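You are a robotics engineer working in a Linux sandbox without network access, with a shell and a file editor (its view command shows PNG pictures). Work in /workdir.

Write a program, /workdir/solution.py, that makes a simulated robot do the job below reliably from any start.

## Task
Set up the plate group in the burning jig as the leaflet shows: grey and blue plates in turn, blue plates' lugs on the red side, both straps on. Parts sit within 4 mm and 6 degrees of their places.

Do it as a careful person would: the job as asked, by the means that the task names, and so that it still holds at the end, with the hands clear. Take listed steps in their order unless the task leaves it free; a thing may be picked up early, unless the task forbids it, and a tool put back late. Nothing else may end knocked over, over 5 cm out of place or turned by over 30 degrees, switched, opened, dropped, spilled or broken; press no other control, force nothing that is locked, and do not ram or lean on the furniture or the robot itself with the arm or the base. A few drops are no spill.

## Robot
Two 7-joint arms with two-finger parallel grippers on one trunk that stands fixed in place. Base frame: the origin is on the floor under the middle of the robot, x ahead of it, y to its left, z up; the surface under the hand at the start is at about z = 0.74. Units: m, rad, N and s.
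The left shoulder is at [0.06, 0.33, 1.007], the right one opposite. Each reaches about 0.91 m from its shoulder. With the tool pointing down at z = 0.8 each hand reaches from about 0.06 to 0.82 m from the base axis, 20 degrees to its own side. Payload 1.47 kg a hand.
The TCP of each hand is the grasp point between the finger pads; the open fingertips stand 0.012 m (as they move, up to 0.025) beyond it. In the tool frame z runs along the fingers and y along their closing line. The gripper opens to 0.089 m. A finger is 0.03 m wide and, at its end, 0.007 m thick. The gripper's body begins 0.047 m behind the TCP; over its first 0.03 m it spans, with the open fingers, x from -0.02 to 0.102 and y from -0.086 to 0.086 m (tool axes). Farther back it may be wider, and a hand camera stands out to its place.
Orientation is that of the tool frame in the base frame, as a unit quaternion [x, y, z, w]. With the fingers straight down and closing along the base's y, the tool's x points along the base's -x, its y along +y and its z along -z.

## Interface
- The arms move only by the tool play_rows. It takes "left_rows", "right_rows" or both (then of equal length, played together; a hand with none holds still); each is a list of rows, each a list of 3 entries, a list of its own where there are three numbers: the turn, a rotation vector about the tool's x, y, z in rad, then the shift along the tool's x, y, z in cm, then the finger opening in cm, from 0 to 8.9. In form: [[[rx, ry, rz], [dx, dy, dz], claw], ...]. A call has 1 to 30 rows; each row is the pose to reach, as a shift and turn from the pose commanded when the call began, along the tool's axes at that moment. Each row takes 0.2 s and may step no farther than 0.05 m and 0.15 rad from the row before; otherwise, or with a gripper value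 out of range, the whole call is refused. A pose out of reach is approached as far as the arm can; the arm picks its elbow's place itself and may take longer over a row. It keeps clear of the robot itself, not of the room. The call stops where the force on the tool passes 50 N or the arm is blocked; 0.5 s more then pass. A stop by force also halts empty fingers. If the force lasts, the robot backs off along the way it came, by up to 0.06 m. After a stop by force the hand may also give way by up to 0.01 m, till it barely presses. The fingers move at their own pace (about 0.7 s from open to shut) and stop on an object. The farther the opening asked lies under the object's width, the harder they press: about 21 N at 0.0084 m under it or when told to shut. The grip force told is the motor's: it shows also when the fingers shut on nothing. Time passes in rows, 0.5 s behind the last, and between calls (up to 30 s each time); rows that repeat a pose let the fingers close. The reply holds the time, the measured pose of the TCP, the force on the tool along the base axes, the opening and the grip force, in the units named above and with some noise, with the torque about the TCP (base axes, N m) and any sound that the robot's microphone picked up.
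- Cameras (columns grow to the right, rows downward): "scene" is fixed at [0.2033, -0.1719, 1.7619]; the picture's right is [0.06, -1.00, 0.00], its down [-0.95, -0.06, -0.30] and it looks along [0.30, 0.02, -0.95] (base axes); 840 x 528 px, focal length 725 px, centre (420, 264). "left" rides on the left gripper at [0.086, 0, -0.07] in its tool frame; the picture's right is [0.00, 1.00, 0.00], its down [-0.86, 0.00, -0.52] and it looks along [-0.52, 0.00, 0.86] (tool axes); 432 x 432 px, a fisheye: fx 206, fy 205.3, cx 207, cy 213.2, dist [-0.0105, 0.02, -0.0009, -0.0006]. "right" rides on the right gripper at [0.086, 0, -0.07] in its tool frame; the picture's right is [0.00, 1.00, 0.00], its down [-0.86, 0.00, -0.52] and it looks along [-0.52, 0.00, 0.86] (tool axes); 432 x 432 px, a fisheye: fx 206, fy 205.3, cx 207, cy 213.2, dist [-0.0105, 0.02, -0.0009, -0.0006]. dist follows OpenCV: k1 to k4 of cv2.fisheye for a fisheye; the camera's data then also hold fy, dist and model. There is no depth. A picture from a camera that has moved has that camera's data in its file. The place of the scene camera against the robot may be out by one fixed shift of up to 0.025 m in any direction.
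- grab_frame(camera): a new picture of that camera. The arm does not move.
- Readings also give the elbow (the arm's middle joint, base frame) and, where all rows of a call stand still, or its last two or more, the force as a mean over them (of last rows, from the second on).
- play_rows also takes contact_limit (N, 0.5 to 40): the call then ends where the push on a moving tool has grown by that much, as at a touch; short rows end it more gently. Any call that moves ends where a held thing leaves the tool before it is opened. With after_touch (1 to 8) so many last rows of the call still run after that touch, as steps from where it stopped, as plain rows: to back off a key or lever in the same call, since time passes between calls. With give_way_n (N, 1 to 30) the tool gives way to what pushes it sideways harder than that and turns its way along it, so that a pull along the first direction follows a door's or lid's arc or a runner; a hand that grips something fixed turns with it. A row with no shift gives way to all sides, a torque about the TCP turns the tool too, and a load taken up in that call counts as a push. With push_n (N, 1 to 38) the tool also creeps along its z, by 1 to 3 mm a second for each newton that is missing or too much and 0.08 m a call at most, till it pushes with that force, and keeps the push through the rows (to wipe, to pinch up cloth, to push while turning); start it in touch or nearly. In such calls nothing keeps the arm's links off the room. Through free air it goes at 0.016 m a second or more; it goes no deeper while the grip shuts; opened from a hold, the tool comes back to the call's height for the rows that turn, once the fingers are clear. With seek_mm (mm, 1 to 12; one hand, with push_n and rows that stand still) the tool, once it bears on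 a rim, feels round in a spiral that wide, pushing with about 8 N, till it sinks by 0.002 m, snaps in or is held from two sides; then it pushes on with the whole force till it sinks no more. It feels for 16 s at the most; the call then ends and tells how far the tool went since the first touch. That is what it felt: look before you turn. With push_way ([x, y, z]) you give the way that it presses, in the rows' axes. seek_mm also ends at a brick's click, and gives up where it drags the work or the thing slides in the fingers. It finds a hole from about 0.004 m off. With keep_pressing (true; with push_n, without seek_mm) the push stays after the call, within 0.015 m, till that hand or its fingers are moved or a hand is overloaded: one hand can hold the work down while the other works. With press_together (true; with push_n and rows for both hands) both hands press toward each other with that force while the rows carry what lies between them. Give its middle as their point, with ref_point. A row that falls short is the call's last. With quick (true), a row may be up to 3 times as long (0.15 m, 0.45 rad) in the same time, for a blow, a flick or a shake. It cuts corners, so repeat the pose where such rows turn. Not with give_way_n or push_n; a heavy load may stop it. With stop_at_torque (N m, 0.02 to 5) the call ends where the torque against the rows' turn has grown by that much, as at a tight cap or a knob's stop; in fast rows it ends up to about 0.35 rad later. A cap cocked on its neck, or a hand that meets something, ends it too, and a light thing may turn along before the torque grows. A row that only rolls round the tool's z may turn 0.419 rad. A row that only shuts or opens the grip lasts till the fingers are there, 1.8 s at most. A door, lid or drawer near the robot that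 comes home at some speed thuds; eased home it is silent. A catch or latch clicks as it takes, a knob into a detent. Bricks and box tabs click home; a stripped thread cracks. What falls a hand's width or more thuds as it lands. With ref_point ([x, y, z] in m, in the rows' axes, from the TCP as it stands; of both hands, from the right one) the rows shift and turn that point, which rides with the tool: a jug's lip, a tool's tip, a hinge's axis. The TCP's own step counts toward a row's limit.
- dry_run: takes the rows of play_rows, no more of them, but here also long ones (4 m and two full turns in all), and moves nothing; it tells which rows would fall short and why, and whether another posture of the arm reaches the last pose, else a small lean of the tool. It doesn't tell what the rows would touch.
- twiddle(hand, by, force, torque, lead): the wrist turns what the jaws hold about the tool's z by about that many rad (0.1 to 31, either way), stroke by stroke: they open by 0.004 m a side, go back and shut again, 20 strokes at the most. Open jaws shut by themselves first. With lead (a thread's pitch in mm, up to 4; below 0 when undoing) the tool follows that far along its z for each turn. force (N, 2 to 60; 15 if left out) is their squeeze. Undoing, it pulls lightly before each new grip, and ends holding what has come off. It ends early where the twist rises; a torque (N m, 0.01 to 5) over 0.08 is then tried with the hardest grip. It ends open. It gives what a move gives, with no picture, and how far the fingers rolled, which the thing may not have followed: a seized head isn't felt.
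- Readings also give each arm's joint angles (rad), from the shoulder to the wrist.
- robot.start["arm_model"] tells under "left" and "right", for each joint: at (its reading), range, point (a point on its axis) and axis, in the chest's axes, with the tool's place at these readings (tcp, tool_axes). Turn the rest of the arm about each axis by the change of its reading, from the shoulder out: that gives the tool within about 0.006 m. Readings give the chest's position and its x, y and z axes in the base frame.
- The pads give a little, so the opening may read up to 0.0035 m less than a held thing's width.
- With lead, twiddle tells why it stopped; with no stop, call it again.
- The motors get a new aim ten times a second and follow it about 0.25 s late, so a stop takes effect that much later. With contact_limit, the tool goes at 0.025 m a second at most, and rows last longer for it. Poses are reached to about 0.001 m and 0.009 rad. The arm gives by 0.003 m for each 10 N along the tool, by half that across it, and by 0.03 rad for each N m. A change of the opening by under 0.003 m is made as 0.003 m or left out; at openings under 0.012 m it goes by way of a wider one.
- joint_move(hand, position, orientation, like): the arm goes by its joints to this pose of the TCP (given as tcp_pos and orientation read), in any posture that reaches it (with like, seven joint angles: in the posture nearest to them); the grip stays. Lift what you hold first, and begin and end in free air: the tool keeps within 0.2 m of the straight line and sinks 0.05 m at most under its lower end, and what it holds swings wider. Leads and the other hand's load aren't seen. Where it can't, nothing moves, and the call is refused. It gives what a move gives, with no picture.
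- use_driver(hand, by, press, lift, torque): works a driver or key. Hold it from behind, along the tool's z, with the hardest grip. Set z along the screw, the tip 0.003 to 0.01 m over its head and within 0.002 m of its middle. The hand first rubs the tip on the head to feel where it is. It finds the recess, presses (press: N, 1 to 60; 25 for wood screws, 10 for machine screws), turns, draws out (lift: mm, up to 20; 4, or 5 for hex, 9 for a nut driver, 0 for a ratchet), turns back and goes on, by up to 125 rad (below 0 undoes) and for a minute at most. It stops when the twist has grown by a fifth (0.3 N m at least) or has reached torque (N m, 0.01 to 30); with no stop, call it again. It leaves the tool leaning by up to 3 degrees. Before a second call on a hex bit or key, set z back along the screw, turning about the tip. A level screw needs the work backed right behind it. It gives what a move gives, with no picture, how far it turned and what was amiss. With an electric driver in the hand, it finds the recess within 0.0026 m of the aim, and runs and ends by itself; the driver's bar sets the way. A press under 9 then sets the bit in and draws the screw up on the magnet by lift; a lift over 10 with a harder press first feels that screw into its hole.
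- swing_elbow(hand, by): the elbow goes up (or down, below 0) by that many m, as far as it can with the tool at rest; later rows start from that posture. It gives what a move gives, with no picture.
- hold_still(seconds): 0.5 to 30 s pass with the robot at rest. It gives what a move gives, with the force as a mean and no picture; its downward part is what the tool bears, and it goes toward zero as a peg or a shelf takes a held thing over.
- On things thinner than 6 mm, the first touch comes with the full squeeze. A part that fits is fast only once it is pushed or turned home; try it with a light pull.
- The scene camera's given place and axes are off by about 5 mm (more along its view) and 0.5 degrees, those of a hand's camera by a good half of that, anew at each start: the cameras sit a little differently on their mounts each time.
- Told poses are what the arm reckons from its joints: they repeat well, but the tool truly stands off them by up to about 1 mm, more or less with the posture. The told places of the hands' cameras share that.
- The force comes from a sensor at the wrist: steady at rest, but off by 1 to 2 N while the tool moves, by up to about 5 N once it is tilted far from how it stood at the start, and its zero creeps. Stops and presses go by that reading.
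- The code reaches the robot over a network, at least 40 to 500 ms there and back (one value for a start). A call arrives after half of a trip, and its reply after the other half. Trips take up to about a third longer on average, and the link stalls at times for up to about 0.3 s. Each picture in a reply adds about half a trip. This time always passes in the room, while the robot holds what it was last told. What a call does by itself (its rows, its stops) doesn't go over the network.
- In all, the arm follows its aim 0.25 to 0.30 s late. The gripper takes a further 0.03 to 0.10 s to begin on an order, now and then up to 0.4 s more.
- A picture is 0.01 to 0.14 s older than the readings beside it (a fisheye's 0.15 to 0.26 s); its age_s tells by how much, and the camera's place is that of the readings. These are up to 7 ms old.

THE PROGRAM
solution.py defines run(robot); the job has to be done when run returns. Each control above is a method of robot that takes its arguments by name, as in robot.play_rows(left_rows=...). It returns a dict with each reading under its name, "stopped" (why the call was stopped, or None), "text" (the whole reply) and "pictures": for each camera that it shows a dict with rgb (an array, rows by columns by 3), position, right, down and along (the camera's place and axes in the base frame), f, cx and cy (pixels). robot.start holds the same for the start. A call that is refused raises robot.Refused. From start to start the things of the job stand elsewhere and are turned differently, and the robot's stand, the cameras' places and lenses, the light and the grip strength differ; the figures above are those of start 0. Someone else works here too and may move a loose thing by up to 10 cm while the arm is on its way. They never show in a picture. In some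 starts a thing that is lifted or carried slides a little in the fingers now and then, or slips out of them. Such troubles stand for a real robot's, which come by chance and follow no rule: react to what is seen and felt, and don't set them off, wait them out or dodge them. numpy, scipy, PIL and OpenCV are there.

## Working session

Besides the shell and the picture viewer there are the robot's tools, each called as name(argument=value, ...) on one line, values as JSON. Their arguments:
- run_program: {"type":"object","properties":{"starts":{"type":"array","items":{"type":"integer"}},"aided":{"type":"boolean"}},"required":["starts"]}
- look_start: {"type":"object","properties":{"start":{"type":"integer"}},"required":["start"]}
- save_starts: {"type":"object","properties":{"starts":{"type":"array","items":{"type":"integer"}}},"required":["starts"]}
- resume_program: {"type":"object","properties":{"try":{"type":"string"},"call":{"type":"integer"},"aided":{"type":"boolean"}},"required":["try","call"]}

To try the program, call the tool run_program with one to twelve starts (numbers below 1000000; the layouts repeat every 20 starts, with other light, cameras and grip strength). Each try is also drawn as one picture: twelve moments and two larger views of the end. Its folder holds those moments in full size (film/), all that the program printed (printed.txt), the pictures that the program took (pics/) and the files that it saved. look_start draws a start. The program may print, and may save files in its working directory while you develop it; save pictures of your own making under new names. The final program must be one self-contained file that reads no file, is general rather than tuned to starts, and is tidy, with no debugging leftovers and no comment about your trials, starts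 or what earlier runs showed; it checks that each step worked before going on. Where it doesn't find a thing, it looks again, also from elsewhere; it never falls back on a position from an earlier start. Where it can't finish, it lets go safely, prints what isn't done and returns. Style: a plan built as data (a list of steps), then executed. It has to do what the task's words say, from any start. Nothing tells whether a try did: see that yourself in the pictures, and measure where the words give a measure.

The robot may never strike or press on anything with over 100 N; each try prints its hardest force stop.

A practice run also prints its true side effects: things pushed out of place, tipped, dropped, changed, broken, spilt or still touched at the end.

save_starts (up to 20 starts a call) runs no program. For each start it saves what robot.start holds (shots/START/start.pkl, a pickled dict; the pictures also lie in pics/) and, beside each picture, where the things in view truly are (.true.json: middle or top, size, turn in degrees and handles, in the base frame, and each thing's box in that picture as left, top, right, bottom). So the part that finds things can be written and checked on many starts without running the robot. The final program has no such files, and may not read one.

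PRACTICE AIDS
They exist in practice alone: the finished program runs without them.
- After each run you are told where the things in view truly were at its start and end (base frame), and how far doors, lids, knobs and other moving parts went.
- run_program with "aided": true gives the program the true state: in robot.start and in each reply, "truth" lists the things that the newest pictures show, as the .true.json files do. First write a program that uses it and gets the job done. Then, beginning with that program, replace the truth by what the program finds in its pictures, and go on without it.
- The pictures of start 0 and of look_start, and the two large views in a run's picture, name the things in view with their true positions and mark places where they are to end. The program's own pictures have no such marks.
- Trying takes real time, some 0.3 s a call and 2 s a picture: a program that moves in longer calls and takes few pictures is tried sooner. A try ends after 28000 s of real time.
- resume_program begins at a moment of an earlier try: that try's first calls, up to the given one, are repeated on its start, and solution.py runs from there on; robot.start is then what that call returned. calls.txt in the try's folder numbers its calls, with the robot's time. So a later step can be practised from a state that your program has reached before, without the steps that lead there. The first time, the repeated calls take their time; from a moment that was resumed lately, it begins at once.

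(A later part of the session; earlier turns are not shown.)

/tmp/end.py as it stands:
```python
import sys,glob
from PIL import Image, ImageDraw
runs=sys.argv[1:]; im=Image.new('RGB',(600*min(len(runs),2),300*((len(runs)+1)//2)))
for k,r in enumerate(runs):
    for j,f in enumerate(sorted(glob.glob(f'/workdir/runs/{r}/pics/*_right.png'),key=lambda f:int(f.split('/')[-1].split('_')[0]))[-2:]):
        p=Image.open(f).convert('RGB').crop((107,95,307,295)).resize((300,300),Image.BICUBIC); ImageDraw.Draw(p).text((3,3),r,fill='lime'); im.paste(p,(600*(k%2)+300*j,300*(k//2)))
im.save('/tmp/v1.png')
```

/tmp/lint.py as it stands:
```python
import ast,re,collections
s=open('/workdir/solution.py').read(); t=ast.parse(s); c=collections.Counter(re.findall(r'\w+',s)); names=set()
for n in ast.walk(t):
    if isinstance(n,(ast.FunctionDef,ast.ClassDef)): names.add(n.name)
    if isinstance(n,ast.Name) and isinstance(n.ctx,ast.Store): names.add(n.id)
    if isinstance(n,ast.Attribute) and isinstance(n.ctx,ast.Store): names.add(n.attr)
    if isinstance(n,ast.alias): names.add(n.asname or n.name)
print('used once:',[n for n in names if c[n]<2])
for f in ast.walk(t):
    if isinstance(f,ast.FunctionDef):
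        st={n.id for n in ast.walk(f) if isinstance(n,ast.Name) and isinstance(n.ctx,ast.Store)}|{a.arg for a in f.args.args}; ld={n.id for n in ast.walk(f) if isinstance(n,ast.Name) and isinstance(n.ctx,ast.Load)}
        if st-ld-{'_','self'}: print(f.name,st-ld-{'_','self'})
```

run_program(starts=[120,121,122,123,124,125,126,127,128,129])

```text
start 120: the program ran to its end; ended at 733 s after 312 calls; force stops 0; side effects: none; picture: runs/049_start120/film.png
truly, at the start (base frame, m): pasted negative plate middle [0.503, 0.115, 0.816], turned 0.0 degrees; pasted negative plate middle [0.503, 0.083, 0.816], turned 0.0 degrees; pasted negative plate middle [0.503, 0.043, 0.816], turned 0.0 degrees; pasted negative plate middle [0.503, 0.007, 0.816], turned 0.0 degrees; pasted negative plate middle [0.503, -0.025, 0.816], turned 0.0 degrees; black-tipped post strap middle [0.715, 0.068, 0.759], turned -30.0 degrees; enveloped positive plate middle [0.503, -0.298, 0.816], turned 0.0 degrees; enveloped positive plate middle [0.503, -0.33, 0.816], turned 0.0 degrees; enveloped positive plate middle [0.503, -0.37, 0.816], turned 0.0 degrees; enveloped positive plate middle [0.503, -0.406, 0.816], turned 0.0 degrees; red-tipped post strap middle [0.666, -0.55, 0.759], turned 125.0 degrees; leaflet middle [0.762, -0.234, 0.873], turned -91.0 degrees
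truly, at the end (base frame, m): pasted negative plate middle [0.528, -0.196, 0.818], turned 0.0 degrees; pasted negative plate middle [0.529, -0.178, 0.818], turned 0.0 degrees; pasted negative plate middle [0.529, -0.16, 0.818], turned 0.0 degrees; pasted negative plate middle [0.529, -0.143, 0.818], turned 0.0 degrees; pasted negative plate middle [0.529, -0.124, 0.818], turned 0.0 degrees; black-tipped post strap middle [0.564, -0.16, 0.897], turned -89.0 degrees; enveloped positive plate middle [0.527, -0.133, 0.818], turned 180.0 degrees; enveloped positive plate middle [0.528, -0.151, 0.818], turned 180.0 degrees; enveloped positive plate middle [0.527, -0.169, 0.818], turned 180.0 degrees; enveloped positive plate middle [0.527, -0.187, 0.818], turned 180.0 degrees; red-tipped post strap middle [0.493, -0.16, 0.897], turned -89.0 degrees; burnt insert middle [0.5, 0.5, 0.76], turned -90.0 degrees; insert middle [0.494, 0.655, 0.78], turned -90.0 degrees; insert middle [0.556, 0.655, 0.78], turned 90.0 degrees; insert middle [0.556, 0.73, 0.78], turned 90.0 degrees

start 121: the program ran to its end; ended at 598 s after 277 calls; force stops 0; side effects: none; picture: runs/049_start121/film.png
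truly, at the start (base frame, m): pasted negative plate middle [0.503, 0.015, 0.816], turned 0.0 degrees; pasted negative plate middle [0.503, -0.017, 0.816], turned 0.0 degrees; pasted negative plate middle [0.503, -0.057, 0.816], turned 0.0 degrees; pasted negative plate middle [0.503, -0.093, 0.816], turned 0.0 degrees; pasted negative plate middle [0.503, -0.125, 0.816], turned 0.0 degrees; black-tipped post strap middle [0.48, 0.223, 0.759], turned -159.0 degrees; enveloped positive plate middle [0.503, -0.398, 0.816], turned 0.0 degrees; enveloped positive plate middle [0.503, -0.43, 0.816], turned 0.0 degrees; enveloped positive plate middle [0.503, -0.47, 0.816], turned 0.0 degrees; enveloped positive plate middle [0.503, -0.506, 0.816], turned 0.0 degrees; red-tipped post strap middle [0.519, -0.602, 0.759], turned 57.0 degrees; leaflet middle [0.77, -0.348, 0.873], turned -74.0 degrees
truly, at the end (base frame, m): pasted negative plate middle [0.529, -0.296, 0.818], turned 0.0 degrees; pasted negative plate middle [0.529, -0.278, 0.818], turned 0.0 degrees; pasted negative plate middle [0.529, -0.26, 0.818], turned 0.0 degrees; pasted negative plate middle [0.529, -0.242, 0.818], turned 0.0 degrees; pasted negative plate middle [0.529, -0.224, 0.818], turned 0.0 degrees; black-tipped post strap middle [0.563, -0.26, 0.897], turned 90.0 degrees; enveloped positive plate middle [0.528, -0.233, 0.818], turned 180.0 degrees; enveloped positive plate middle [0.527, -0.251, 0.818], turned 180.0 degrees; enveloped positive plate middle [0.527, -0.269, 0.818], turned 180.0 degrees; enveloped positive plate middle [0.528, -0.287, 0.818], turned 180.0 degrees; red-tipped post strap middle [0.494, -0.26, 0.897], turned 90.0 degrees; burnt insert middle [0.5, 0.4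, 0.76], turned -90.0 degrees

start 122: the program ran to its end; ended at 1003 s after 482 calls; force stops 0; side effects: none; picture: runs/049_start122/film.png
truly, at the start (base frame, m): pasted negative plate middle [0.603, 0.065, 0.816], turned 0.0 degrees; pasted negative plate middle [0.603, 0.033, 0.816], turned 0.0 degrees; pasted negative plate middle [0.603, -0.007, 0.816], turned 0.0 degrees; pasted negative plate middle [0.603, -0.043, 0.816], turned 0.0 degrees; pasted negative plate middle [0.603, -0.075, 0.816], turned 0.0 degrees; black-tipped post strap middle [0.558, 0.176, 0.759], turned -129.0 degrees; enveloped positive plate middle [0.603, -0.348, 0.816], turned 0.0 degrees; enveloped positive plate middle [0.603, -0.38, 0.816], turned 0.0 degrees; enveloped positive plate middle [0.603, -0.42, 0.816], turned 0.0 degrees; enveloped positive plate middle [0.603, -0.456, 0.816], turned 0.0 degrees; red-tipped post strap middle [0.719, -0.46, 0.759], turned 86.0 degrees
truly, at the end (base frame, m): pasted negative plate middle [0.629, -0.246, 0.818], turned 0.0 degrees; pasted negative plate middle [0.628, -0.228, 0.818], turned 0.0 degrees; pasted negative plate middle [0.629, -0.21, 0.818], turned 0.0 degrees; pasted negative plate middle [0.629, -0.192, 0.818], turned 0.0 degrees; pasted negative plate middle [0.629, -0.174, 0.818], turned 0.0 degrees; black-tipped post strap middle [0.664, -0.21, 0.897], turned 90.0 degrees; enveloped positive plate middle [0.628, -0.183, 0.818], turned 180.0 degrees; enveloped positive plate middle [0.628, -0.201, 0.818], turned 180.0 degrees; enveloped positive plate middle [0.628, -0.219, 0.818], turned 180.0 degrees; enveloped positive plate middle [0.627, -0.237, 0.818], turned 180.0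 degrees; red-tipped post strap middle [0.594, -0.211, 0.897], turned -91.0 degrees; insert middle [0.594, 0.605, 0.78], turned -90.0 degrees; burnt insert middle [0.6, 0.45, 0.76], turned -90.0 degrees; insert middle [0.656, 0.605, 0.78], turned 90.0 degrees
Trying again: the grey plate slipped out of the fingers.
Trying again: the grey plate slipped out of the fingers.
Trying again: the fingers missed the grey plate.
Trying again: the grey plate slipped out of the fingers.

start 123: the program ran to its end; ended at 1202 s after 606 calls; force stops 0; side effects: none; picture: runs/049_start123/film.png
truly, at the start (base frame, m): pasted negative plate middle [0.503, 0.115, 0.816], turned 0.0 degrees; pasted negative plate middle [0.503, 0.083, 0.816], turned 0.0 degrees; pasted negative plate middle [0.503, 0.043, 0.816], turned 0.0 degrees; pasted negative plate middle [0.503, 0.007, 0.816], turned 0.0 degrees; pasted negative plate middle [0.503, -0.025, 0.816], turned 0.0 degrees; black-tipped post strap middle [0.542, 0.227, 0.759], turned 109.0 degrees; enveloped positive plate middle [0.503, -0.298, 0.816], turned 0.0 degrees; enveloped positive plate middle [0.503, -0.33, 0.816], turned 0.0 degrees; enveloped positive plate middle [0.503, -0.37, 0.816], turned 0.0 degrees; enveloped positive plate middle [0.503, -0.406, 0.816], turned 0.0 degrees; red-tipped post strap middle [0.652, -0.428, 0.759], turned -157.0 degrees; leaflet middle [0.759, -0.121, 0.873], turned -104.0 degrees
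truly, at the end (base frame, m): pasted negative plate middle [0.529, -0.196, 0.818], turned 0.0 degrees; pasted negative plate middle [0.529, -0.178, 0.818], turned 0.0 degrees; pasted negative plate middle [0.529, -0.16, 0.818], turned 0.0 degrees; pasted negative plate middle [0.529, -0.142, 0.818], turned 0.0 degrees; pasted negative plate middle [0.528, -0.124, 0.818], turned 0.0 degrees; black-tipped post strap middle [0.561, -0.161, 0.897], turned -89.0 degrees; enveloped positive plate middle [0.527, -0.133, 0.818], turned 180.0 degrees; enveloped positive plate middle [0.528, -0.151, 0.818], turned 180.0 degrees; enveloped positive plate middle [0.527, -0.169, 0.818], turned 180.0 degrees; enveloped positive plate middle [0.527, -0.187, 0.818], turned 180.0 degrees; red-tipped post strap middle [0.493, -0.16, 0.897], turned -91.0 degrees
Trying again: the grey plate slipped out of the fingers.
Trying again: the grey plate slipped out of the fingers.
Trying again: the grey plate slipped out of the fingers.
Trying again: the blue plate slipped out of the fingers.
Trying again: the blue plate slipped out of the fingers.
Trying again: the black strap slipped out of the fingers.
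Trying again: the black strap slipped out of the fingers.

start 124: the program ran to its end; ended at 593 s after 279 calls; force stops 0; side effects: none; picture: runs/049_start124/film.png
truly, at the start (base frame, m): pasted negative plate middle [0.503, 0.115, 0.816], turned 0.0 degrees; pasted negative plate middle [0.503, 0.083, 0.816], turned 0.0 degrees; pasted negative plate middle [0.503, 0.043, 0.816], turned 0.0 degrees; pasted negative plate middle [0.503, 0.007, 0.816], turned 0.0 degrees; pasted negative plate middle [0.503, -0.025, 0.816], turned 0.0 degrees; black-tipped post strap middle [0.525, 0.217, 0.759], turned 139.0 degrees; enveloped positive plate middle [0.503, -0.298, 0.816], turned 0.0 degrees; enveloped positive plate middle [0.503, -0.33, 0.816], turned 0.0 degrees; enveloped positive plate middle [0.503, -0.37, 0.816], turned 0.0 degrees; enveloped positive plate middle [0.503, -0.406, 0.816], turned 0.0 degrees; red-tipped post strap middle [0.661, -0.402, 0.759], turned -179.0 degrees
truly, at the end (base frame, m): pasted negative plate middle [0.529, -0.196, 0.818], turned 0.0 degrees; pasted negative plate middle [0.529, -0.178, 0.818], turned 0.0 degrees; pasted negative plate middle [0.529, -0.16, 0.818], turned 0.0 degrees; pasted negative plate middle [0.529, -0.142, 0.818], turned 0.0 degrees; pasted negative plate middle [0.529, -0.124, 0.818], turned 0.0 degrees; black-tipped post strap middle [0.564, -0.159, 0.897], turned 90.0 degrees; enveloped positive plate middle [0.528, -0.133, 0.818], turned 180.0 degrees; enveloped positive plate middle [0.527, -0.151, 0.818], turned 180.0 degrees; enveloped positive plate middle [0.527, -0.169, 0.818], turned 180.0 degrees; enveloped positive plate middle [0.527,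 -0.187, 0.818], turned 180.0 degrees; red-tipped post strap middle [0.493, -0.16, 0.897], turned 89.0 degrees; burnt insert middle [0.5, 0.5, 0.76], turned -90.0 degrees

start 125: the program ran to its end; ended at 1064 s after 540 calls; force stops 0; side effects: none; picture: runs/049_start125/film.png
truly, at the start (base frame, m): pasted negative plate middle [0.553, 0.115, 0.816], turned 0.0 degrees; pasted negative plate middle [0.553, 0.083, 0.816], turned 0.0 degrees; pasted negative plate middle [0.553, 0.043, 0.816], turned 0.0 degrees; pasted negative plate middle [0.553, 0.007, 0.816], turned 0.0 degrees; pasted negative plate middle [0.553, -0.025, 0.816], turned 0.0 degrees; black-tipped post strap middle [0.633, 0.196, 0.759], turned -51.0 degrees; enveloped positive plate middle [0.553, -0.298, 0.816], turned 0.0 degrees; enveloped positive plate middle [0.553, -0.33, 0.816], turned 0.0 degrees; enveloped positive plate middle [0.553, -0.37, 0.816], turned 0.0 degrees; enveloped positive plate middle [0.553, -0.406, 0.816], turned 0.0 degrees; red-tipped post strap middle [0.685, -0.422, 0.759], turned -165.0 degrees; burnt insert middle [0.55, 0.5, 0.76], turned -90.0 degrees; insert middle [0.544, 0.655, 0.78], turned -90.0 degrees; insert middle [0.606, 0.655, 0.78], turned 90.0 degrees; insert middle [0.544, 0.73, 0.78], turned -90.0 degrees; insert middle [0.606, 0.73, 0.78], turned 90.0 degrees
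truly, at the end (base frame, m): pasted negative plate middle [0.578, -0.196, 0.818], turned 0.0 degrees; pasted negative plate middle [0.578, -0.178, 0.818], turned 0.0 degrees; pasted negative plate middle [0.579, -0.16, 0.818], turned 0.0 degrees; pasted negative plate middle [0.579, -0.142, 0.818], turned 0.0 degrees; pasted negative plate middle [0.578, -0.124, 0.818], turned 0.0 degrees; black-tipped post strap middle [0.613, -0.161, 0.897], turned 89.0 degrees; enveloped positive plate middle [0.577, -0.133, 0.818], turned 180.0 degrees; enveloped positive plate middle [0.579, -0.151, 0.818], turned 180.0 degrees; enveloped positive plate middle [0.577, -0.169, 0.818], turned 180.0 degrees; enveloped positive plate middle [0.577, -0.187, 0.818], turned 180.0 degrees; red-tipped post strap middle [0.544, -0.161, 0.897], turned 90.0 degrees; burnt insert middle [0.55, 0.5, 0.76], turned -90.0 degrees; insert middle [0.544, 0.655, 0.78], turned -90.0 degrees; insert middle [0.606, 0.655, 0.78], turned 90.0 degrees; insert middle [0.544, 0.73, 0.78], turned -90.0 degrees; insert middle [0.606, 0.73, 0.78], turned 90.0 degrees
Trying again: the grey plate slipped out of the fingers.
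Trying again: the blue plate slipped out of the fingers.
Trying again: the blue plate slipped out of the fingers.
Trying again: the blue plate slipped out of the fingers.
Trying again: the blue plate slipped out of the fingers.
Trying again: the red strap is not where it was.
Trying again: the red strap slipped out of the fingers.

start 126: the program ran to its end; ended at 638 s after 333 calls; force stops 0; side effects: none; picture: runs/049_start126/film.png
truly, at the start (base frame, m): pasted negative plate middle [0.503, 0.065, 0.816], turned 0.0 degrees; pasted negative plate middle [0.503, 0.033, 0.816], turned 0.0 degrees; pasted negative plate middle [0.503, -0.007, 0.816], turned 0.0 degrees; pasted negative plate middle [0.503, -0.043, 0.816], turned 0.0 degrees; pasted negative plate middle [0.503, -0.075, 0.816], turned 0.0 degrees; black-tipped post strap middle [0.514, 0.271, 0.759], turned 155.0 degrees; enveloped positive plate middle [0.503, -0.348, 0.816], turned 0.0 degrees; enveloped positive plate middle [0.503, -0.38, 0.816], turned 0.0 degrees; enveloped positive plate middle [0.503, -0.42, 0.816], turned 0.0 degrees; enveloped positive plate middle [0.503, -0.456, 0.816], turned 0.0 degrees; red-tipped post strap middle [0.547, -0.537, 0.759], turned -34.0 degrees
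truly, at the end (base frame, m): pasted negative plate middle [0.529, -0.246, 0.818], turned 0.0 degrees; pasted negative plate middle [0.529, -0.228, 0.818], turned 0.0 degrees; pasted negative plate middle [0.529, -0.21, 0.818], turned 0.0 degrees; pasted negative plate middle [0.529, -0.192, 0.818], turned 0.0 degrees; pasted negative plate middle [0.529, -0.174, 0.818], turned 0.0 degrees; black-tipped post strap middle [0.564, -0.21, 0.897], turned -90.0 degrees; enveloped positive plate middle [0.528, -0.183, 0.818], turned 180.0 degrees; enveloped positive plate middle [0.529, -0.201, 0.818], turned 180.0 degrees; enveloped positive plate middle [0.528, -0.219, 0.818], turned 180.0 degrees; enveloped positive plate middle [0.528, -0.237, 0.818], turned 180.0 degrees; red-tipped post strap middle [0.493, -0.21, 0.897], turned -90.0 degrees; burnt insert middle [0.5, 0.45, 0.76], turned -90.0 degrees
Trying again: the red strap slipped out of the fingers.

start 127: the program ran to its end; ended at 633 s after 278 calls; force stops 0; side effects: none; picture: runs/049_start127/film.png
truly, at the start (base frame, m): pasted negative plate middle [0.503, 0.115, 0.816], turned 0.0 degrees; pasted negative plate middle [0.503, 0.083, 0.816], turned 0.0 degrees; pasted negative plate middle [0.503, 0.043, 0.816], turned 0.0 degrees; pasted negative plate middle [0.503, 0.007, 0.816], turned 0.0 degrees; pasted negative plate middle [0.503, -0.025, 0.816], turned 0.0 degrees; black-tipped post strap middle [0.324, 0.09, 0.759], turned -115.0 degrees; enveloped positive plate middle [0.503, -0.298, 0.816], turned 0.0 degrees; enveloped positive plate middle [0.503, -0.33, 0.816], turned 0.0 degrees; enveloped positive plate middle [0.503, -0.37, 0.816], turned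 0.0 degrees; enveloped positive plate middle [0.503, -0.406, 0.816], turned 0.0 degrees; red-tipped post strap middle [0.521, -0.473, 0.759], turned 165.0 degrees
truly, at the end (base frame, m): pasted negative plate middle [0.529, -0.196, 0.818], turned 0.0 degrees; pasted negative plate middle [0.529, -0.178, 0.818], turned 0.0 degrees; pasted negative plate middle [0.529, -0.16, 0.818], turned 0.0 degrees; pasted negative plate middle [0.529, -0.142, 0.818], turned 0.0 degrees; pasted negative plate middle [0.529, -0.124, 0.818], turned 0.0 degrees; black-tipped post strap middle [0.564, -0.16, 0.897], turned 91.0 degrees; enveloped positive plate middle [0.529, -0.133, 0.818], turned 180.0 degrees; enveloped positive plate middle [0.528, -0.151, 0.818], turned 180.0 degrees; enveloped positive plate middle [0.528, -0.169, 0.818], turned 180.0 degrees; enveloped positive plate middle [0.529, -0.187, 0.818], turned 180.0 degrees; red-tipped post strap middle [0.494, -0.161, 0.897], turned 91.0 degrees

start 128: the program ran to its end; ended at 546 s after 283 calls; force stops 0; side effects: none; picture: runs/049_start128/film.png
truly, at the start (base frame, m): pasted negative plate middle [0.503, 0.015, 0.816], turned 0.0 degrees; pasted negative plate middle [0.503, -0.017, 0.816], turned 0.0 degrees; pasted negative plate middle [0.503, -0.057, 0.816], turned 0.0 degrees; pasted negative plate middle [0.503, -0.093, 0.816], turned 0.0 degrees; pasted negative plate middle [0.503, -0.125, 0.816], turned 0.0 degrees; black-tipped post strap middle [0.371, -0.049, 0.759], turned 35.0 degrees; enveloped positive plate middle [0.503, -0.398, 0.816], turned 0.0 degrees; enveloped positive plate middle [0.503, -0.43, 0.816], turned 0.0 degrees; enveloped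 positive plate middle [0.503, -0.47, 0.816], turned 0.0 degrees; enveloped positive plate middle [0.503, -0.506, 0.816], turned 0.0 degrees; red-tipped post strap middle [0.646, -0.484, 0.759], turned 76.0 degrees
truly, at the end (base frame, m): pasted negative plate middle [0.529, -0.296, 0.818], turned 0.0 degrees; pasted negative plate middle [0.529, -0.278, 0.818], turned 0.0 degrees; pasted negative plate middle [0.529, -0.26, 0.818], turned 0.0 degrees; pasted negative plate middle [0.529, -0.242, 0.818], turned 0.0 degrees; pasted negative plate middle [0.529, -0.224, 0.818], turned 0.0 degrees; black-tipped post strap middle [0.564, -0.26, 0.897], turned -90.0 degrees; enveloped positive plate middle [0.528, -0.233, 0.818], turned 180.0 degrees; enveloped positive plate middle [0.528, -0.251, 0.818], turned -180.0 degrees; enveloped positive plate middle [0.528, -0.269, 0.818], turned -180.0 degrees; enveloped positive plate middle [0.528, -0.287, 0.818], turned -180.0 degrees; red-tipped post strap middle [0.494, -0.26, 0.897], turned 92.0 degrees; insert middle [0.494, 0.555, 0.78], turned -90.0 degrees; insert middle [0.494, 0.63, 0.78], turned -90.0 degrees; insert middle [0.556, 0.555, 0.78], turned 90.0 degrees; burnt insert middle [0.5, 0.4, 0.76], turned -90.0 degrees

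start 129: the program ran to its end; ended at 543 s after 286 calls; force stops 0; side effects: none; picture: runs/049_start129/film.png
truly, at the start (base frame, m): pasted negative plate middle [0.553, 0.015, 0.816], turned 0.0 degrees; pasted negative plate middle [0.553, -0.017, 0.816], turned 0.0 degrees; pasted negative plate middle [0.553, -0.057, 0.816], turned 0.0 degrees; pasted negative plate middle [0.553, -0.093, 0.816], turned 0.0 degrees; pasted negative plate middle [0.553, -0.125, 0.816], turned 0.0 degrees; black-tipped post strap middle [0.416, 0.155, 0.759], turned -162.0 degrees; enveloped positive plate middle [0.553, -0.398, 0.816], turned 0.0 degrees; enveloped positive plate middle [0.553, -0.43, 0.816], turned 0.0 degrees; enveloped positive plate middle [0.553, -0.47, 0.816], turned 0.0 degrees; enveloped positive plate middle [0.553, -0.506, 0.816], turned 0.0 degrees; red-tipped post strap middle [0.587, -0.653, 0.759], turned 120.0 degrees
truly, at the end (base frame, m): pasted negative plate middle [0.579, -0.297, 0.818], turned 0.0 degrees; pasted negative plate middle [0.579, -0.278, 0.818], turned 0.0 degrees; pasted negative plate middle [0.579, -0.26, 0.818], turned 0.0 degrees; pasted negative plate middle [0.579, -0.242, 0.818], turned 0.0 degrees; pasted negative plate middle [0.579, -0.224, 0.818], turned 0.0 degrees; black-tipped post strap middle [0.614, -0.261, 0.897], turned 89.0 degrees; enveloped positive plate middle [0.578, -0.233, 0.818], turned 180.0 degrees; enveloped positive plate middle [0.577, -0.251, 0.818], turned 180.0 degrees; enveloped positive plate middle [0.577, -0.269, 0.818], turned 180.0 degrees; enveloped positive plate middle [0.577, -0.287, 0.818], turned -180.0 degrees; red-tipped post strap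 middle [0.543, -0.26, 0.897], turned -89.0 degrees; burnt insert middle [0.55, 0.4, 0.76], turned -90.0 degrees
```

```bash
cd /workdir && md5sum solution.py /tmp/final_a.py && wc -l solution.py && python /tmp/lint.py; grep -n -i -E "start [0-9]|trial|run 0|DEV|truth|open\(" solution.py | head
```

```text
da184e47567f040590735e552eefc3bc  solution.py
da184e47567f040590735e552eefc3bc  /tmp/final_a.py
1722 solution.py
used once: []
562:        trials = poses[:, None] @ about(pivot, twist(steps))
563:        scores = match(shape, trials.reshape(-1, 4, 4), views, level).sum(0).reshape(-1, tries)
564:        poses = trials[np.arange(len(poses)), scores.argmax(1)]
```

run_program(starts=[130,131,132,133,134,135,136,137,138,139])

```text
start 130: the program ran to its end; ended at 537 s after 279 calls; force stops 0; side effects: none; picture: runs/050_start130/film.png
truly, at the start (base frame, m): pasted negative plate middle [0.603, -0.035, 0.816], turned 0.0 degrees; pasted negative plate middle [0.603, -0.067, 0.816], turned 0.0 degrees; pasted negative plate middle [0.603, -0.107, 0.816], turned 0.0 degrees; pasted negative plate middle [0.603, -0.143, 0.816], turned 0.0 degrees; pasted negative plate middle [0.603, -0.175, 0.816], turned 0.0 degrees; black-tipped post strap middle [0.566, 0.071, 0.759], turned 150.0 degrees; enveloped positive plate middle [0.603, -0.448, 0.816], turned 0.0 degrees; enveloped positive plate middle [0.603, -0.48, 0.816], turned 0.0 degrees; enveloped positive plate middle [0.603, -0.52, 0.816], turned 0.0 degrees; enveloped positive plate middle [0.603, -0.556, 0.816], turned 0.0 degrees; red-tipped post strap middle [0.467, -0.602, 0.759], turned 102.0 degrees; insert middle [0.594, 0.505, 0.78], turned -90.0 degrees;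 burnt insert middle [0.6, 0.35, 0.76], turned -90.0 degrees; insert middle [0.594, 0.58, 0.78], turned -90.0 degrees; insert middle [0.656, 0.505, 0.78], turned 90.0 degrees; insert middle [0.656, 0.58, 0.78], turned 90.0 degrees
truly, at the end (base frame, m): pasted negative plate middle [0.629, -0.346, 0.818], turned 0.0 degrees; pasted negative plate middle [0.629, -0.328, 0.818], turned 0.0 degrees; pasted negative plate middle [0.629, -0.31, 0.818], turned 0.0 degrees; pasted negative plate middle [0.629, -0.292, 0.818], turned 0.0 degrees; pasted negative plate middle [0.629, -0.275, 0.818], turned 0.0 degrees; black-tipped post strap middle [0.664, -0.311, 0.897], turned 89.0 degrees; enveloped positive plate middle [0.628, -0.283, 0.818], turned 180.0 degrees; enveloped positive plate middle [0.627, -0.301, 0.818], turned 180.0 degrees; enveloped positive plate middle [0.627, -0.319, 0.818], turned 180.0 degrees; enveloped positive plate middle [0.627, -0.337, 0.818], turned 180.0 degrees; red-tipped post strap middle [0.593, -0.31, 0.897], turned -88.0 degrees; insert middle [0.594, 0.505, 0.78], turned -90.0 degrees; insert middle [0.656, 0.505, 0.78], turned 90.0 degrees; burnt insert middle [0.6, 0.35, 0.76], turned -90.0 degrees

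start 131: the program ran to its end; ended at 704 s after 311 calls; force stops 0; side effects: none; picture: runs/050_start131/film.png
truly, at the start (base frame, m): pasted negative plate middle [0.503, -0.035, 0.816], turned 0.0 degrees; pasted negative plate middle [0.503, -0.067, 0.816], turned 0.0 degrees; pasted negative plate middle [0.503, -0.107, 0.816], turned 0.0 degrees; pasted negative plate middle [0.503, -0.143, 0.816], turned 0.0 degrees; pasted negative plate middle [0.503, -0.175, 0.816], turned 0.0 degrees; black-tipped post strap middle [0.505, 0.048, 0.759], turned 173.0 degrees; enveloped positive plate middle [0.503, -0.448, 0.816], turned 0.0 degrees; enveloped positive plate middle [0.503, -0.48, 0.816], turned 0.0 degrees; enveloped positive plate middle [0.503, -0.52, 0.816], turned 0.0 degrees; enveloped positive plate middle [0.503, -0.556, 0.816], turned 0.0 degrees; red-tipped post strap middle [0.522, -0.634, 0.759], turned 87.0 degrees
truly, at the end (base frame, m): pasted negative plate middle [0.529, -0.346, 0.818], turned 0.0 degrees; pasted negative plate middle [0.529, -0.328, 0.818], turned 0.0 degrees; pasted negative plate middle [0.529, -0.31, 0.818], turned 0.0 degrees; pasted negative plate middle [0.529, -0.292, 0.818], turned 0.0 degrees; pasted negative plate middle [0.528, -0.274, 0.818], turned 0.0 degrees; black-tipped post strap middle [0.564, -0.31, 0.897], turned 90.0 degrees; enveloped positive plate middle [0.528, -0.283, 0.818], turned 180.0 degrees; enveloped positive plate middle [0.528, -0.301, 0.818], turned 180.0 degrees; enveloped positive plate middle [0.528, -0.319, 0.818], turned 180.0 degrees; enveloped positive plate middle [0.528, -0.337, 0.818], turned 180.0 degrees; red-tipped post strap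 middle [0.494, -0.309, 0.897], turned -91.0 degrees; burnt insert middle [0.5, 0.35, 0.76], turned -90.0 degrees
Trying again: the grey plate slipped out of the fingers.

start 132: the program ran to its end; ended at 548 s after 278 calls; force stops 0; side effects: none; picture: runs/050_start132/film.png
truly, at the start (base frame, m): pasted negative plate middle [0.603, 0.015, 0.816], turned 0.0 degrees; pasted negative plate middle [0.603, -0.017, 0.816], turned 0.0 degrees; pasted negative plate middle [0.603, -0.057, 0.816], turned 0.0 degrees; pasted negative plate middle [0.603, -0.093, 0.816], turned 0.0 degrees; pasted negative plate middle [0.603, -0.125, 0.816], turned 0.0 degrees; black-tipped post strap middle [0.516, 0.15, 0.759], turned -115.0 degrees; enveloped positive plate middle [0.603, -0.398, 0.816], turned 0.0 degrees; enveloped positive plate middle [0.603, -0.43, 0.816], turned 0.0 degrees; enveloped positive plate middle [0.603, -0.47, 0.816], turned 0.0 degrees; enveloped positive plate middle [0.603, -0.506, 0.816], turned 0.0 degrees; red-tipped post strap middle [0.739, -0.608, 0.759], turned -105.0 degrees; insert middle [0.594, 0.555, 0.78], turned -90.0 degrees; burnt insert middle [0.6, 0.4, 0.76], turned -90.0 degrees; insert middle [0.594, 0.63, 0.78], turned -90.0 degrees; insert middle [0.656, 0.555, 0.78], turned 90.0 degrees; insert middle [0.594, 0.705, 0.78], turned -90.0 degrees
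truly, at the end (base frame, m): pasted negative plate middle [0.629, -0.296, 0.818], turned 0.0 degrees; pasted negative plate middle [0.629, -0.278, 0.818], turned 0.0 degrees; pasted negative plate middle [0.629, -0.26, 0.818], turned 0.0 degrees; pasted negative plate middle [0.629, -0.242, 0.818], turned 0.0 degrees; pasted negative plate middle [0.629, -0.224, 0.818], turned 0.0 degrees; black-tipped post strap middle [0.664, -0.259, 0.897], turned 91.0 degrees; enveloped positive plate middle [0.627, -0.233, 0.818], turned 180.0 degrees; enveloped positive plate middle [0.628, -0.251, 0.818], turned 180.0 degrees; enveloped positive plate middle [0.628, -0.269, 0.818], turned 180.0 degrees; enveloped positive plate middle [0.627, -0.287, 0.818], turned 180.0 degrees; red-tipped post strap middle [0.593, -0.259, 0.897], turned -89.0 degrees; burnt insert middle [0.6, 0.4, 0.76], turned -90.0 degrees

start 133: the program ran to its end; ended at 691 s after 305 calls; force stops 0; side effects: none; picture: runs/050_start133/film.png
truly, at the start (base frame, m): pasted negative plate middle [0.503, 0.115, 0.816], turned 0.0 degrees; pasted negative plate middle [0.503, 0.083, 0.816], turned 0.0 degrees; pasted negative plate middle [0.503, 0.043, 0.816], turned 0.0 degrees; pasted negative plate middle [0.503, 0.007, 0.816], turned 0.0 degrees; pasted negative plate middle [0.503, -0.025, 0.816], turned 0.0 degrees; black-tipped post strap middle [0.403, 0.204, 0.759], turned -53.0 degrees; enveloped positive plate middle [0.503, -0.298, 0.816], turned 0.0 degrees; enveloped positive plate middle [0.503, -0.33, 0.816], turned 0.0 degrees; enveloped positive plate middle [0.503, -0.37, 0.816], turned 0.0 degrees; enveloped positive plate middle [0.503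, -0.406, 0.816], turned 0.0 degrees; red-tipped post strap middle [0.486, -0.542, 0.759], turned 35.0 degrees; leaflet middle [0.751, -0.228, 0.873], turned -97.0 degrees
truly, at the end (base frame, m): pasted negative plate middle [0.529, -0.196, 0.818], turned 0.0 degrees; pasted negative plate middle [0.529, -0.178, 0.818], turned 0.0 degrees; pasted negative plate middle [0.529, -0.16, 0.818], turned 0.0 degrees; pasted negative plate middle [0.528, -0.142, 0.818], turned 0.0 degrees; pasted negative plate middle [0.529, -0.124, 0.818], turned 0.0 degrees; black-tipped post strap middle [0.564, -0.16, 0.897], turned -89.0 degrees; enveloped positive plate middle [0.528, -0.133, 0.818], turned 180.0 degrees; enveloped positive plate middle [0.527, -0.151, 0.818], turned 180.0 degrees; enveloped positive plate middle [0.527, -0.169, 0.818], turned 180.0 degrees; enveloped positive plate middle [0.527, -0.187, 0.818], turned 180.0 degrees; red-tipped post strap middle [0.494, -0.16, 0.897], turned 90.0 degrees
Trying again: the black strap slipped out of the fingers.

start 134: the program ran to its end; ended at 671 s after 305 calls; force stops 0; side effects: none; picture: runs/050_start134/film.png
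truly, at the start (base frame, m): pasted negative plate middle [0.503, 0.115, 0.816], turned 0.0 degrees; pasted negative plate middle [0.503, 0.083, 0.816], turned 0.0 degrees; pasted negative plate middle [0.503, 0.043, 0.816], turned 0.0 degrees; pasted negative plate middle [0.503, 0.007, 0.816], turned 0.0 degrees; pasted negative plate middle [0.503, -0.025, 0.816], turned 0.0 degrees; black-tipped post strap middle [0.576, 0.268, 0.759], turned 47.0 degrees; enveloped positive plate middle [0.503, -0.298, 0.816], turned 0.0 degrees; enveloped positive plate middle [0.503, -0.33, 0.816], turned 0.0 degrees; enveloped positive plate middle [0.503, -0.37, 0.816], turned 0.0 degrees; enveloped positive plate middle [0.503, -0.406, 0.816], turned 0.0 degrees; red-tipped post strap middle [0.437, -0.47, 0.759], turned 116.0 degrees; leaflet middle [0.772, -0.099, 0.873], turned -79.0 degrees
truly, at the end (base frame, m): pasted negative plate middle [0.529, -0.196, 0.818], turned 0.0 degrees; pasted negative plate middle [0.529, -0.178, 0.818], turned 0.0 degrees; pasted negative plate middle [0.529, -0.16, 0.818], turned 0.0 degrees; pasted negative plate middle [0.529, -0.142, 0.818], turned 0.0 degrees; pasted negative plate middle [0.529, -0.124, 0.818], turned 0.0 degrees; black-tipped post strap middle [0.563, -0.16, 0.897], turned -89.0 degrees; enveloped positive plate middle [0.528, -0.133, 0.818], turned 180.0 degrees; enveloped positive plate middle [0.528, -0.151, 0.818], turned 180.0 degrees; enveloped positive plate middle [0.527, -0.169, 0.818], turned -180.0 degrees; enveloped positive plate middle [0.528, -0.187, 0.818], turned 180.0 degrees; red-tipped post strap middle [0.494, -0.16, 0.897], turned -90.0 degrees; insert middle [0.556, 0.655, 0.78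], turned 90.0 degrees; insert middle [0.556, 0.73, 0.78], turned 90.0 degrees

start 135: the program ran to its end; ended at 637 s after 316 calls; force stops 0; side effects: none; picture: runs/050_start135/film.png
truly, at the start (base frame, m): pasted negative plate middle [0.503, 0.165, 0.816], turned 0.0 degrees; pasted negative plate middle [0.503, 0.133, 0.816], turned 0.0 degrees; pasted negative plate middle [0.503, 0.093, 0.816], turned 0.0 degrees; pasted negative plate middle [0.503, 0.057, 0.816], turned 0.0 degrees; pasted negative plate middle [0.503, 0.025, 0.816], turned 0.0 degrees; black-tipped post strap middle [0.655, 0.251, 0.759], turned -53.0 degrees; enveloped positive plate middle [0.503, -0.248, 0.816], turned 0.0 degrees; enveloped positive plate middle [0.503, -0.28, 0.816], turned 0.0 degrees; enveloped positive plate middle [0.503, -0.32, 0.816], turned 0.0 degrees; enveloped positive plate middle [0.503, -0.356, 0.816], turned 0.0 degrees; red-tipped post strap middle [0.538, -0.513, 0.759], turned -172.0 degrees
truly, at the end (base frame, m): pasted negative plate middle [0.529, -0.146, 0.818], turned 0.0 degrees; pasted negative plate middle [0.529, -0.128, 0.818], turned 0.0 degrees; pasted negative plate middle [0.529, -0.11, 0.818], turned 0.0 degrees; pasted negative plate middle [0.529, -0.092, 0.818], turned 0.0 degrees; pasted negative plate middle [0.529, -0.074, 0.818], turned 0.0 degrees; black-tipped post strap middle [0.563, -0.11, 0.897], turned 91.0 degrees; enveloped positive plate middle [0.527, -0.083, 0.818], turned 180.0 degrees; enveloped positive plate middle [0.527, -0.101, 0.818], turned 180.0 degrees; enveloped positive plate middle [0.527, -0.119, 0.818], turned 180.0 degrees; enveloped positive plate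 middle [0.527, -0.137, 0.818], turned 180.0 degrees; red-tipped post strap middle [0.493, -0.11, 0.897], turned 90.0 degrees; burnt insert middle [0.5, 0.55, 0.76], turned -90.0 degrees; insert middle [0.494, 0.705, 0.78], turned -90.0 degrees; insert middle [0.556, 0.705, 0.78], turned 90.0 degrees; insert middle [0.556, 0.78, 0.78], turned 90.0 degrees

start 136: the program ran to its end; ended at 1352 s after 600 calls; force stops 0; side effects: none; picture: runs/050_start136/film.png
truly, at the start (base frame, m): pasted negative plate middle [0.553, 0.015, 0.816], turned 0.0 degrees; pasted negative plate middle [0.553, -0.017, 0.816], turned 0.0 degrees; pasted negative plate middle [0.553, -0.057, 0.816], turned 0.0 degrees; pasted negative plate middle [0.553, -0.093, 0.816], turned 0.0 degrees; pasted negative plate middle [0.553, -0.125, 0.816], turned 0.0 degrees; black-tipped post strap middle [0.683, 0.067, 0.759], turned 163.0 degrees; enveloped positive plate middle [0.553, -0.398, 0.816], turned 0.0 degrees; enveloped positive plate middle [0.553, -0.43, 0.816], turned 0.0 degrees; enveloped positive plate middle [0.553, -0.47, 0.816], turned 0.0 degrees; enveloped positive plate middle [0.553, -0.506, 0.816], turned 0.0 degrees; red-tipped post strap middle [0.548, -0.627, 0.759], turned -87.0 degrees
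truly, at the end (base frame, m): pasted negative plate middle [0.578, -0.296, 0.818], turned 0.0 degrees; pasted negative plate middle [0.578, -0.278, 0.818], turned 0.0 degrees; pasted negative plate middle [0.579, -0.26, 0.818], turned 0.0 degrees; pasted negative plate middle [0.579, -0.242, 0.818], turned 0.0 degrees; pasted negative plate middle [0.579, -0.224, 0.818], turned 0.0 degrees; black-tipped post strap middle [0.614, -0.26, 0.897], turned 89.0 degrees; enveloped positive plate middle [0.578, -0.233, 0.818], turned 180.0 degrees; enveloped positive plate middle [0.577, -0.251, 0.818], turned 180.0 degrees; enveloped positive plate middle [0.577, -0.269, 0.818], turned 180.0 degrees; enveloped positive plate middle [0.578, -0.287, 0.818], turned -180.0 degrees; red-tipped post strap middle [0.543, -0.26, 0.897], turned 91.0 degrees; burnt insert middle [0.55, 0.4, 0.76], turned -90.0 degrees
Trying again: the grey plate slipped out of the fingers.
Trying again: the grey plate is not where it was.
Trying again: the grey plate slipped out of the fingers.
Trying again: the grey plate slipped out of the fingers.
Trying again: the grey plate slipped out of the fingers.
Trying again: the grey plate slipped out of the fingers.
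Trying again: the grey plate slipped out of the fingers.
Trying again: the grey plate slipped out of the fingers.

start 137: the program ran to its end; ended at 625 s after 284 calls; force stops 0; side effects: none; picture: runs/050_start137/film.png
truly, at the start (base frame, m): pasted negative plate middle [0.553, 0.065, 0.816], turned 0.0 degrees; pasted negative plate middle [0.553, 0.033, 0.816], turned 0.0 degrees; pasted negative plate middle [0.553, -0.007, 0.816], turned 0.0 degrees; pasted negative plate middle [0.553, -0.043, 0.816], turned 0.0 degrees; pasted negative plate middle [0.553, -0.075, 0.816], turned 0.0 degrees; black-tipped post strap middle [0.461, 0.205, 0.759], turned -71.0 degrees; enveloped positive plate middle [0.553, -0.348, 0.816], turned 0.0 degrees; enveloped positive plate middle [0.553, -0.38, 0.816], turned 0.0 degrees; enveloped positive plate middle [0.553, -0.42, 0.816], turned 0.0 degrees; enveloped positive plate middle [0.553, -0.456, 0.816], turned 0.0 degrees; red-tipped post strap middle [0.427, -0.544, 0.759], turned -79.0 degrees
truly, at the end (base frame, m): pasted negative plate middle [0.579, -0.246, 0.818], turned 0.0 degrees; pasted negative plate middle [0.579, -0.228, 0.818], turned 0.0 degrees; pasted negative plate middle [0.579, -0.21, 0.818], turned 0.0 degrees; pasted negative plate middle [0.579, -0.192, 0.818], turned 0.0 degrees; pasted negative plate middle [0.579, -0.174, 0.818], turned 0.0 degrees; enveloped positive plate middle [0.578, -0.183, 0.818], turned 180.0 degrees; enveloped positive plate middle [0.578, -0.201, 0.818], turned 180.0 degrees; enveloped positive plate middle [0.578, -0.219, 0.818], turned 180.0 degrees; enveloped positive plate middle [0.577, -0.237, 0.818], turned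 180.0 degrees; red-tipped post strap middle [0.544, -0.21, 0.897], turned 89.0 degrees

start 138: the program ran to its end; ended at 641 s after 310 calls; force stops 0; side effects: none; picture: runs/050_start138/film.png
truly, at the start (base frame, m): pasted negative plate middle [0.553, 0.115, 0.816], turned 0.0 degrees; pasted negative plate middle [0.553, 0.083, 0.816], turned 0.0 degrees; pasted negative plate middle [0.553, 0.043, 0.816], turned 0.0 degrees; pasted negative plate middle [0.553, 0.007, 0.816], turned 0.0 degrees; pasted negative plate middle [0.553, -0.025, 0.816], turned 0.0 degrees; black-tipped post strap middle [0.547, 0.262, 0.759], turned 132.0 degrees; enveloped positive plate middle [0.553, -0.298, 0.816], turned 0.0 degrees; enveloped positive plate middle [0.553, -0.33, 0.816], turned 0.0 degrees; enveloped positive plate middle [0.553, -0.37, 0.816], turned 0.0 degrees; enveloped positive plate middle [0.553, -0.406, 0.816], turned 0.0 degrees; red-tipped post strap middle [0.649, -0.558, 0.759], turned -134.0 degrees
truly, at the end (base frame, m): pasted negative plate middle [0.579, -0.196, 0.818], turned 0.0 degrees; pasted negative plate middle [0.579, -0.178, 0.818], turned 0.0 degrees; pasted negative plate middle [0.579, -0.16, 0.818], turned 0.0 degrees; pasted negative plate middle [0.579, -0.142, 0.818], turned 0.0 degrees; pasted negative plate middle [0.579, -0.124, 0.818], turned 0.0 degrees; black-tipped post strap middle [0.614, -0.159, 0.897], turned 89.0 degrees; enveloped positive plate middle [0.577, -0.133, 0.818], turned -180.0 degrees; enveloped positive plate middle [0.578, -0.151, 0.818], turned 180.0 degrees; enveloped positive plate middle [0.577, -0.169, 0.818], turned 180.0 degrees; enveloped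 positive plate middle [0.578, -0.187, 0.818], turned -180.0 degrees; red-tipped post strap middle [0.544, -0.16, 0.897], turned -90.0 degrees; burnt insert middle [0.55, 0.5, 0.76], turned -90.0 degrees

start 139: the program ran to its end; ended at 719 s after 325 calls; force stops 0; side effects: none; picture: runs/050_start139/film.png
truly, at the start (base frame, m): pasted negative plate middle [0.553, 0.015, 0.816], turned 0.0 degrees; pasted negative plate middle [0.553, -0.017, 0.816], turned 0.0 degrees; pasted negative plate middle [0.553, -0.057, 0.816], turned 0.0 degrees; pasted negative plate middle [0.553, -0.093, 0.816], turned 0.0 degrees; pasted negative plate middle [0.553, -0.125, 0.816], turned 0.0 degrees; black-tipped post strap middle [0.649, 0.145, 0.759], turned -106.0 degrees; enveloped positive plate middle [0.553, -0.398, 0.816], turned 0.0 degrees; enveloped positive plate middle [0.553, -0.43, 0.816], turned 0.0 degrees; enveloped positive plate middle [0.553, -0.47, 0.816], turned 0.0 degrees; enveloped positive plate middle [0.553, -0.506, 0.816], turned 0.0 degrees; red-tipped post strap middle [0.496, -0.608, 0.759], turned -131.0 degrees
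truly, at the end (base frame, m): pasted negative plate middle [0.579, -0.296, 0.818], turned 0.0 degrees; pasted negative plate middle [0.579, -0.278, 0.818], turned 0.0 degrees; pasted negative plate middle [0.579, -0.26, 0.818], turned 0.0 degrees; pasted negative plate middle [0.579, -0.242, 0.818], turned 0.0 degrees; pasted negative plate middle [0.579, -0.224, 0.818], turned 0.0 degrees; black-tipped post strap middle [0.614, -0.26, 0.897], turned 89.0 degrees; enveloped positive plate middle [0.578, -0.233, 0.818], turned -180.0 degrees; enveloped positive plate middle [0.577, -0.251, 0.818], turned 180.0 degrees; enveloped positive plate middle [0.577, -0.269, 0.818], turned 180.0 degrees; enveloped positive plate middle [0.578, -0.287, 0.818], turned 180.0 degrees; red-tipped post strap middle [0.544, -0.26, 0.897], turned -90.0 degrees; insert middle [0.544, 0.555, 0.78], turned -90.0 degrees; insert middle [0.544, 0.63, 0.78], turned -90.0 degrees; insert middle [0.606, 0.555, 0.78], turned 90.0 degrees; burnt insert middle [0.55, 0.4, 0.76], turned -90.0 degrees; insert middle [0.606, 0.63, 0.78], turned 90.0 degrees
Trying again: the red strap is not where it was.
```

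```bash
cd /workdir && cat runs/050_start137/printed.txt; ls runs/050_start137 runs/050_start137/film; python /tmp/end.py runs/050_start137; for s in 130 131 132 133 134 135 136 137 138 139; do echo "== $s"; cat runs/050_start$s/printed.txt; done
```

```text
runs/050_start137:
calls.txt
film
film.png
pics
printed.txt
solution.py

runs/050_start137/film:
00_0s.png
01_31s.png
02_51s.png
03_111s.png
04_151s.png
05_187s.png
06_231s.png
07_292s.png
08_345s.png
09_433s.png
10_506s.png
11_625s.png
== 130
== 131
Trying again: the grey plate slipped out of the fingers.
== 132
== 133
Trying again: the black strap slipped out of the fingers.
== 134
== 135
== 136
Trying again: the grey plate slipped out of the fingers.
Trying again: the grey plate is not where it was.
Trying again: the grey plate slipped out of the fingers.
Trying again: the grey plate slipped out of the fingers.
Trying again: the grey plate slipped out of the fingers.
Trying again: the grey plate slipped out of the fingers.
Trying again: the grey plate slipped out of the fingers.
Trying again: the grey plate slipped out of the fingers.
== 137
== 138
== 139
Trying again: the red strap is not where it was.
```

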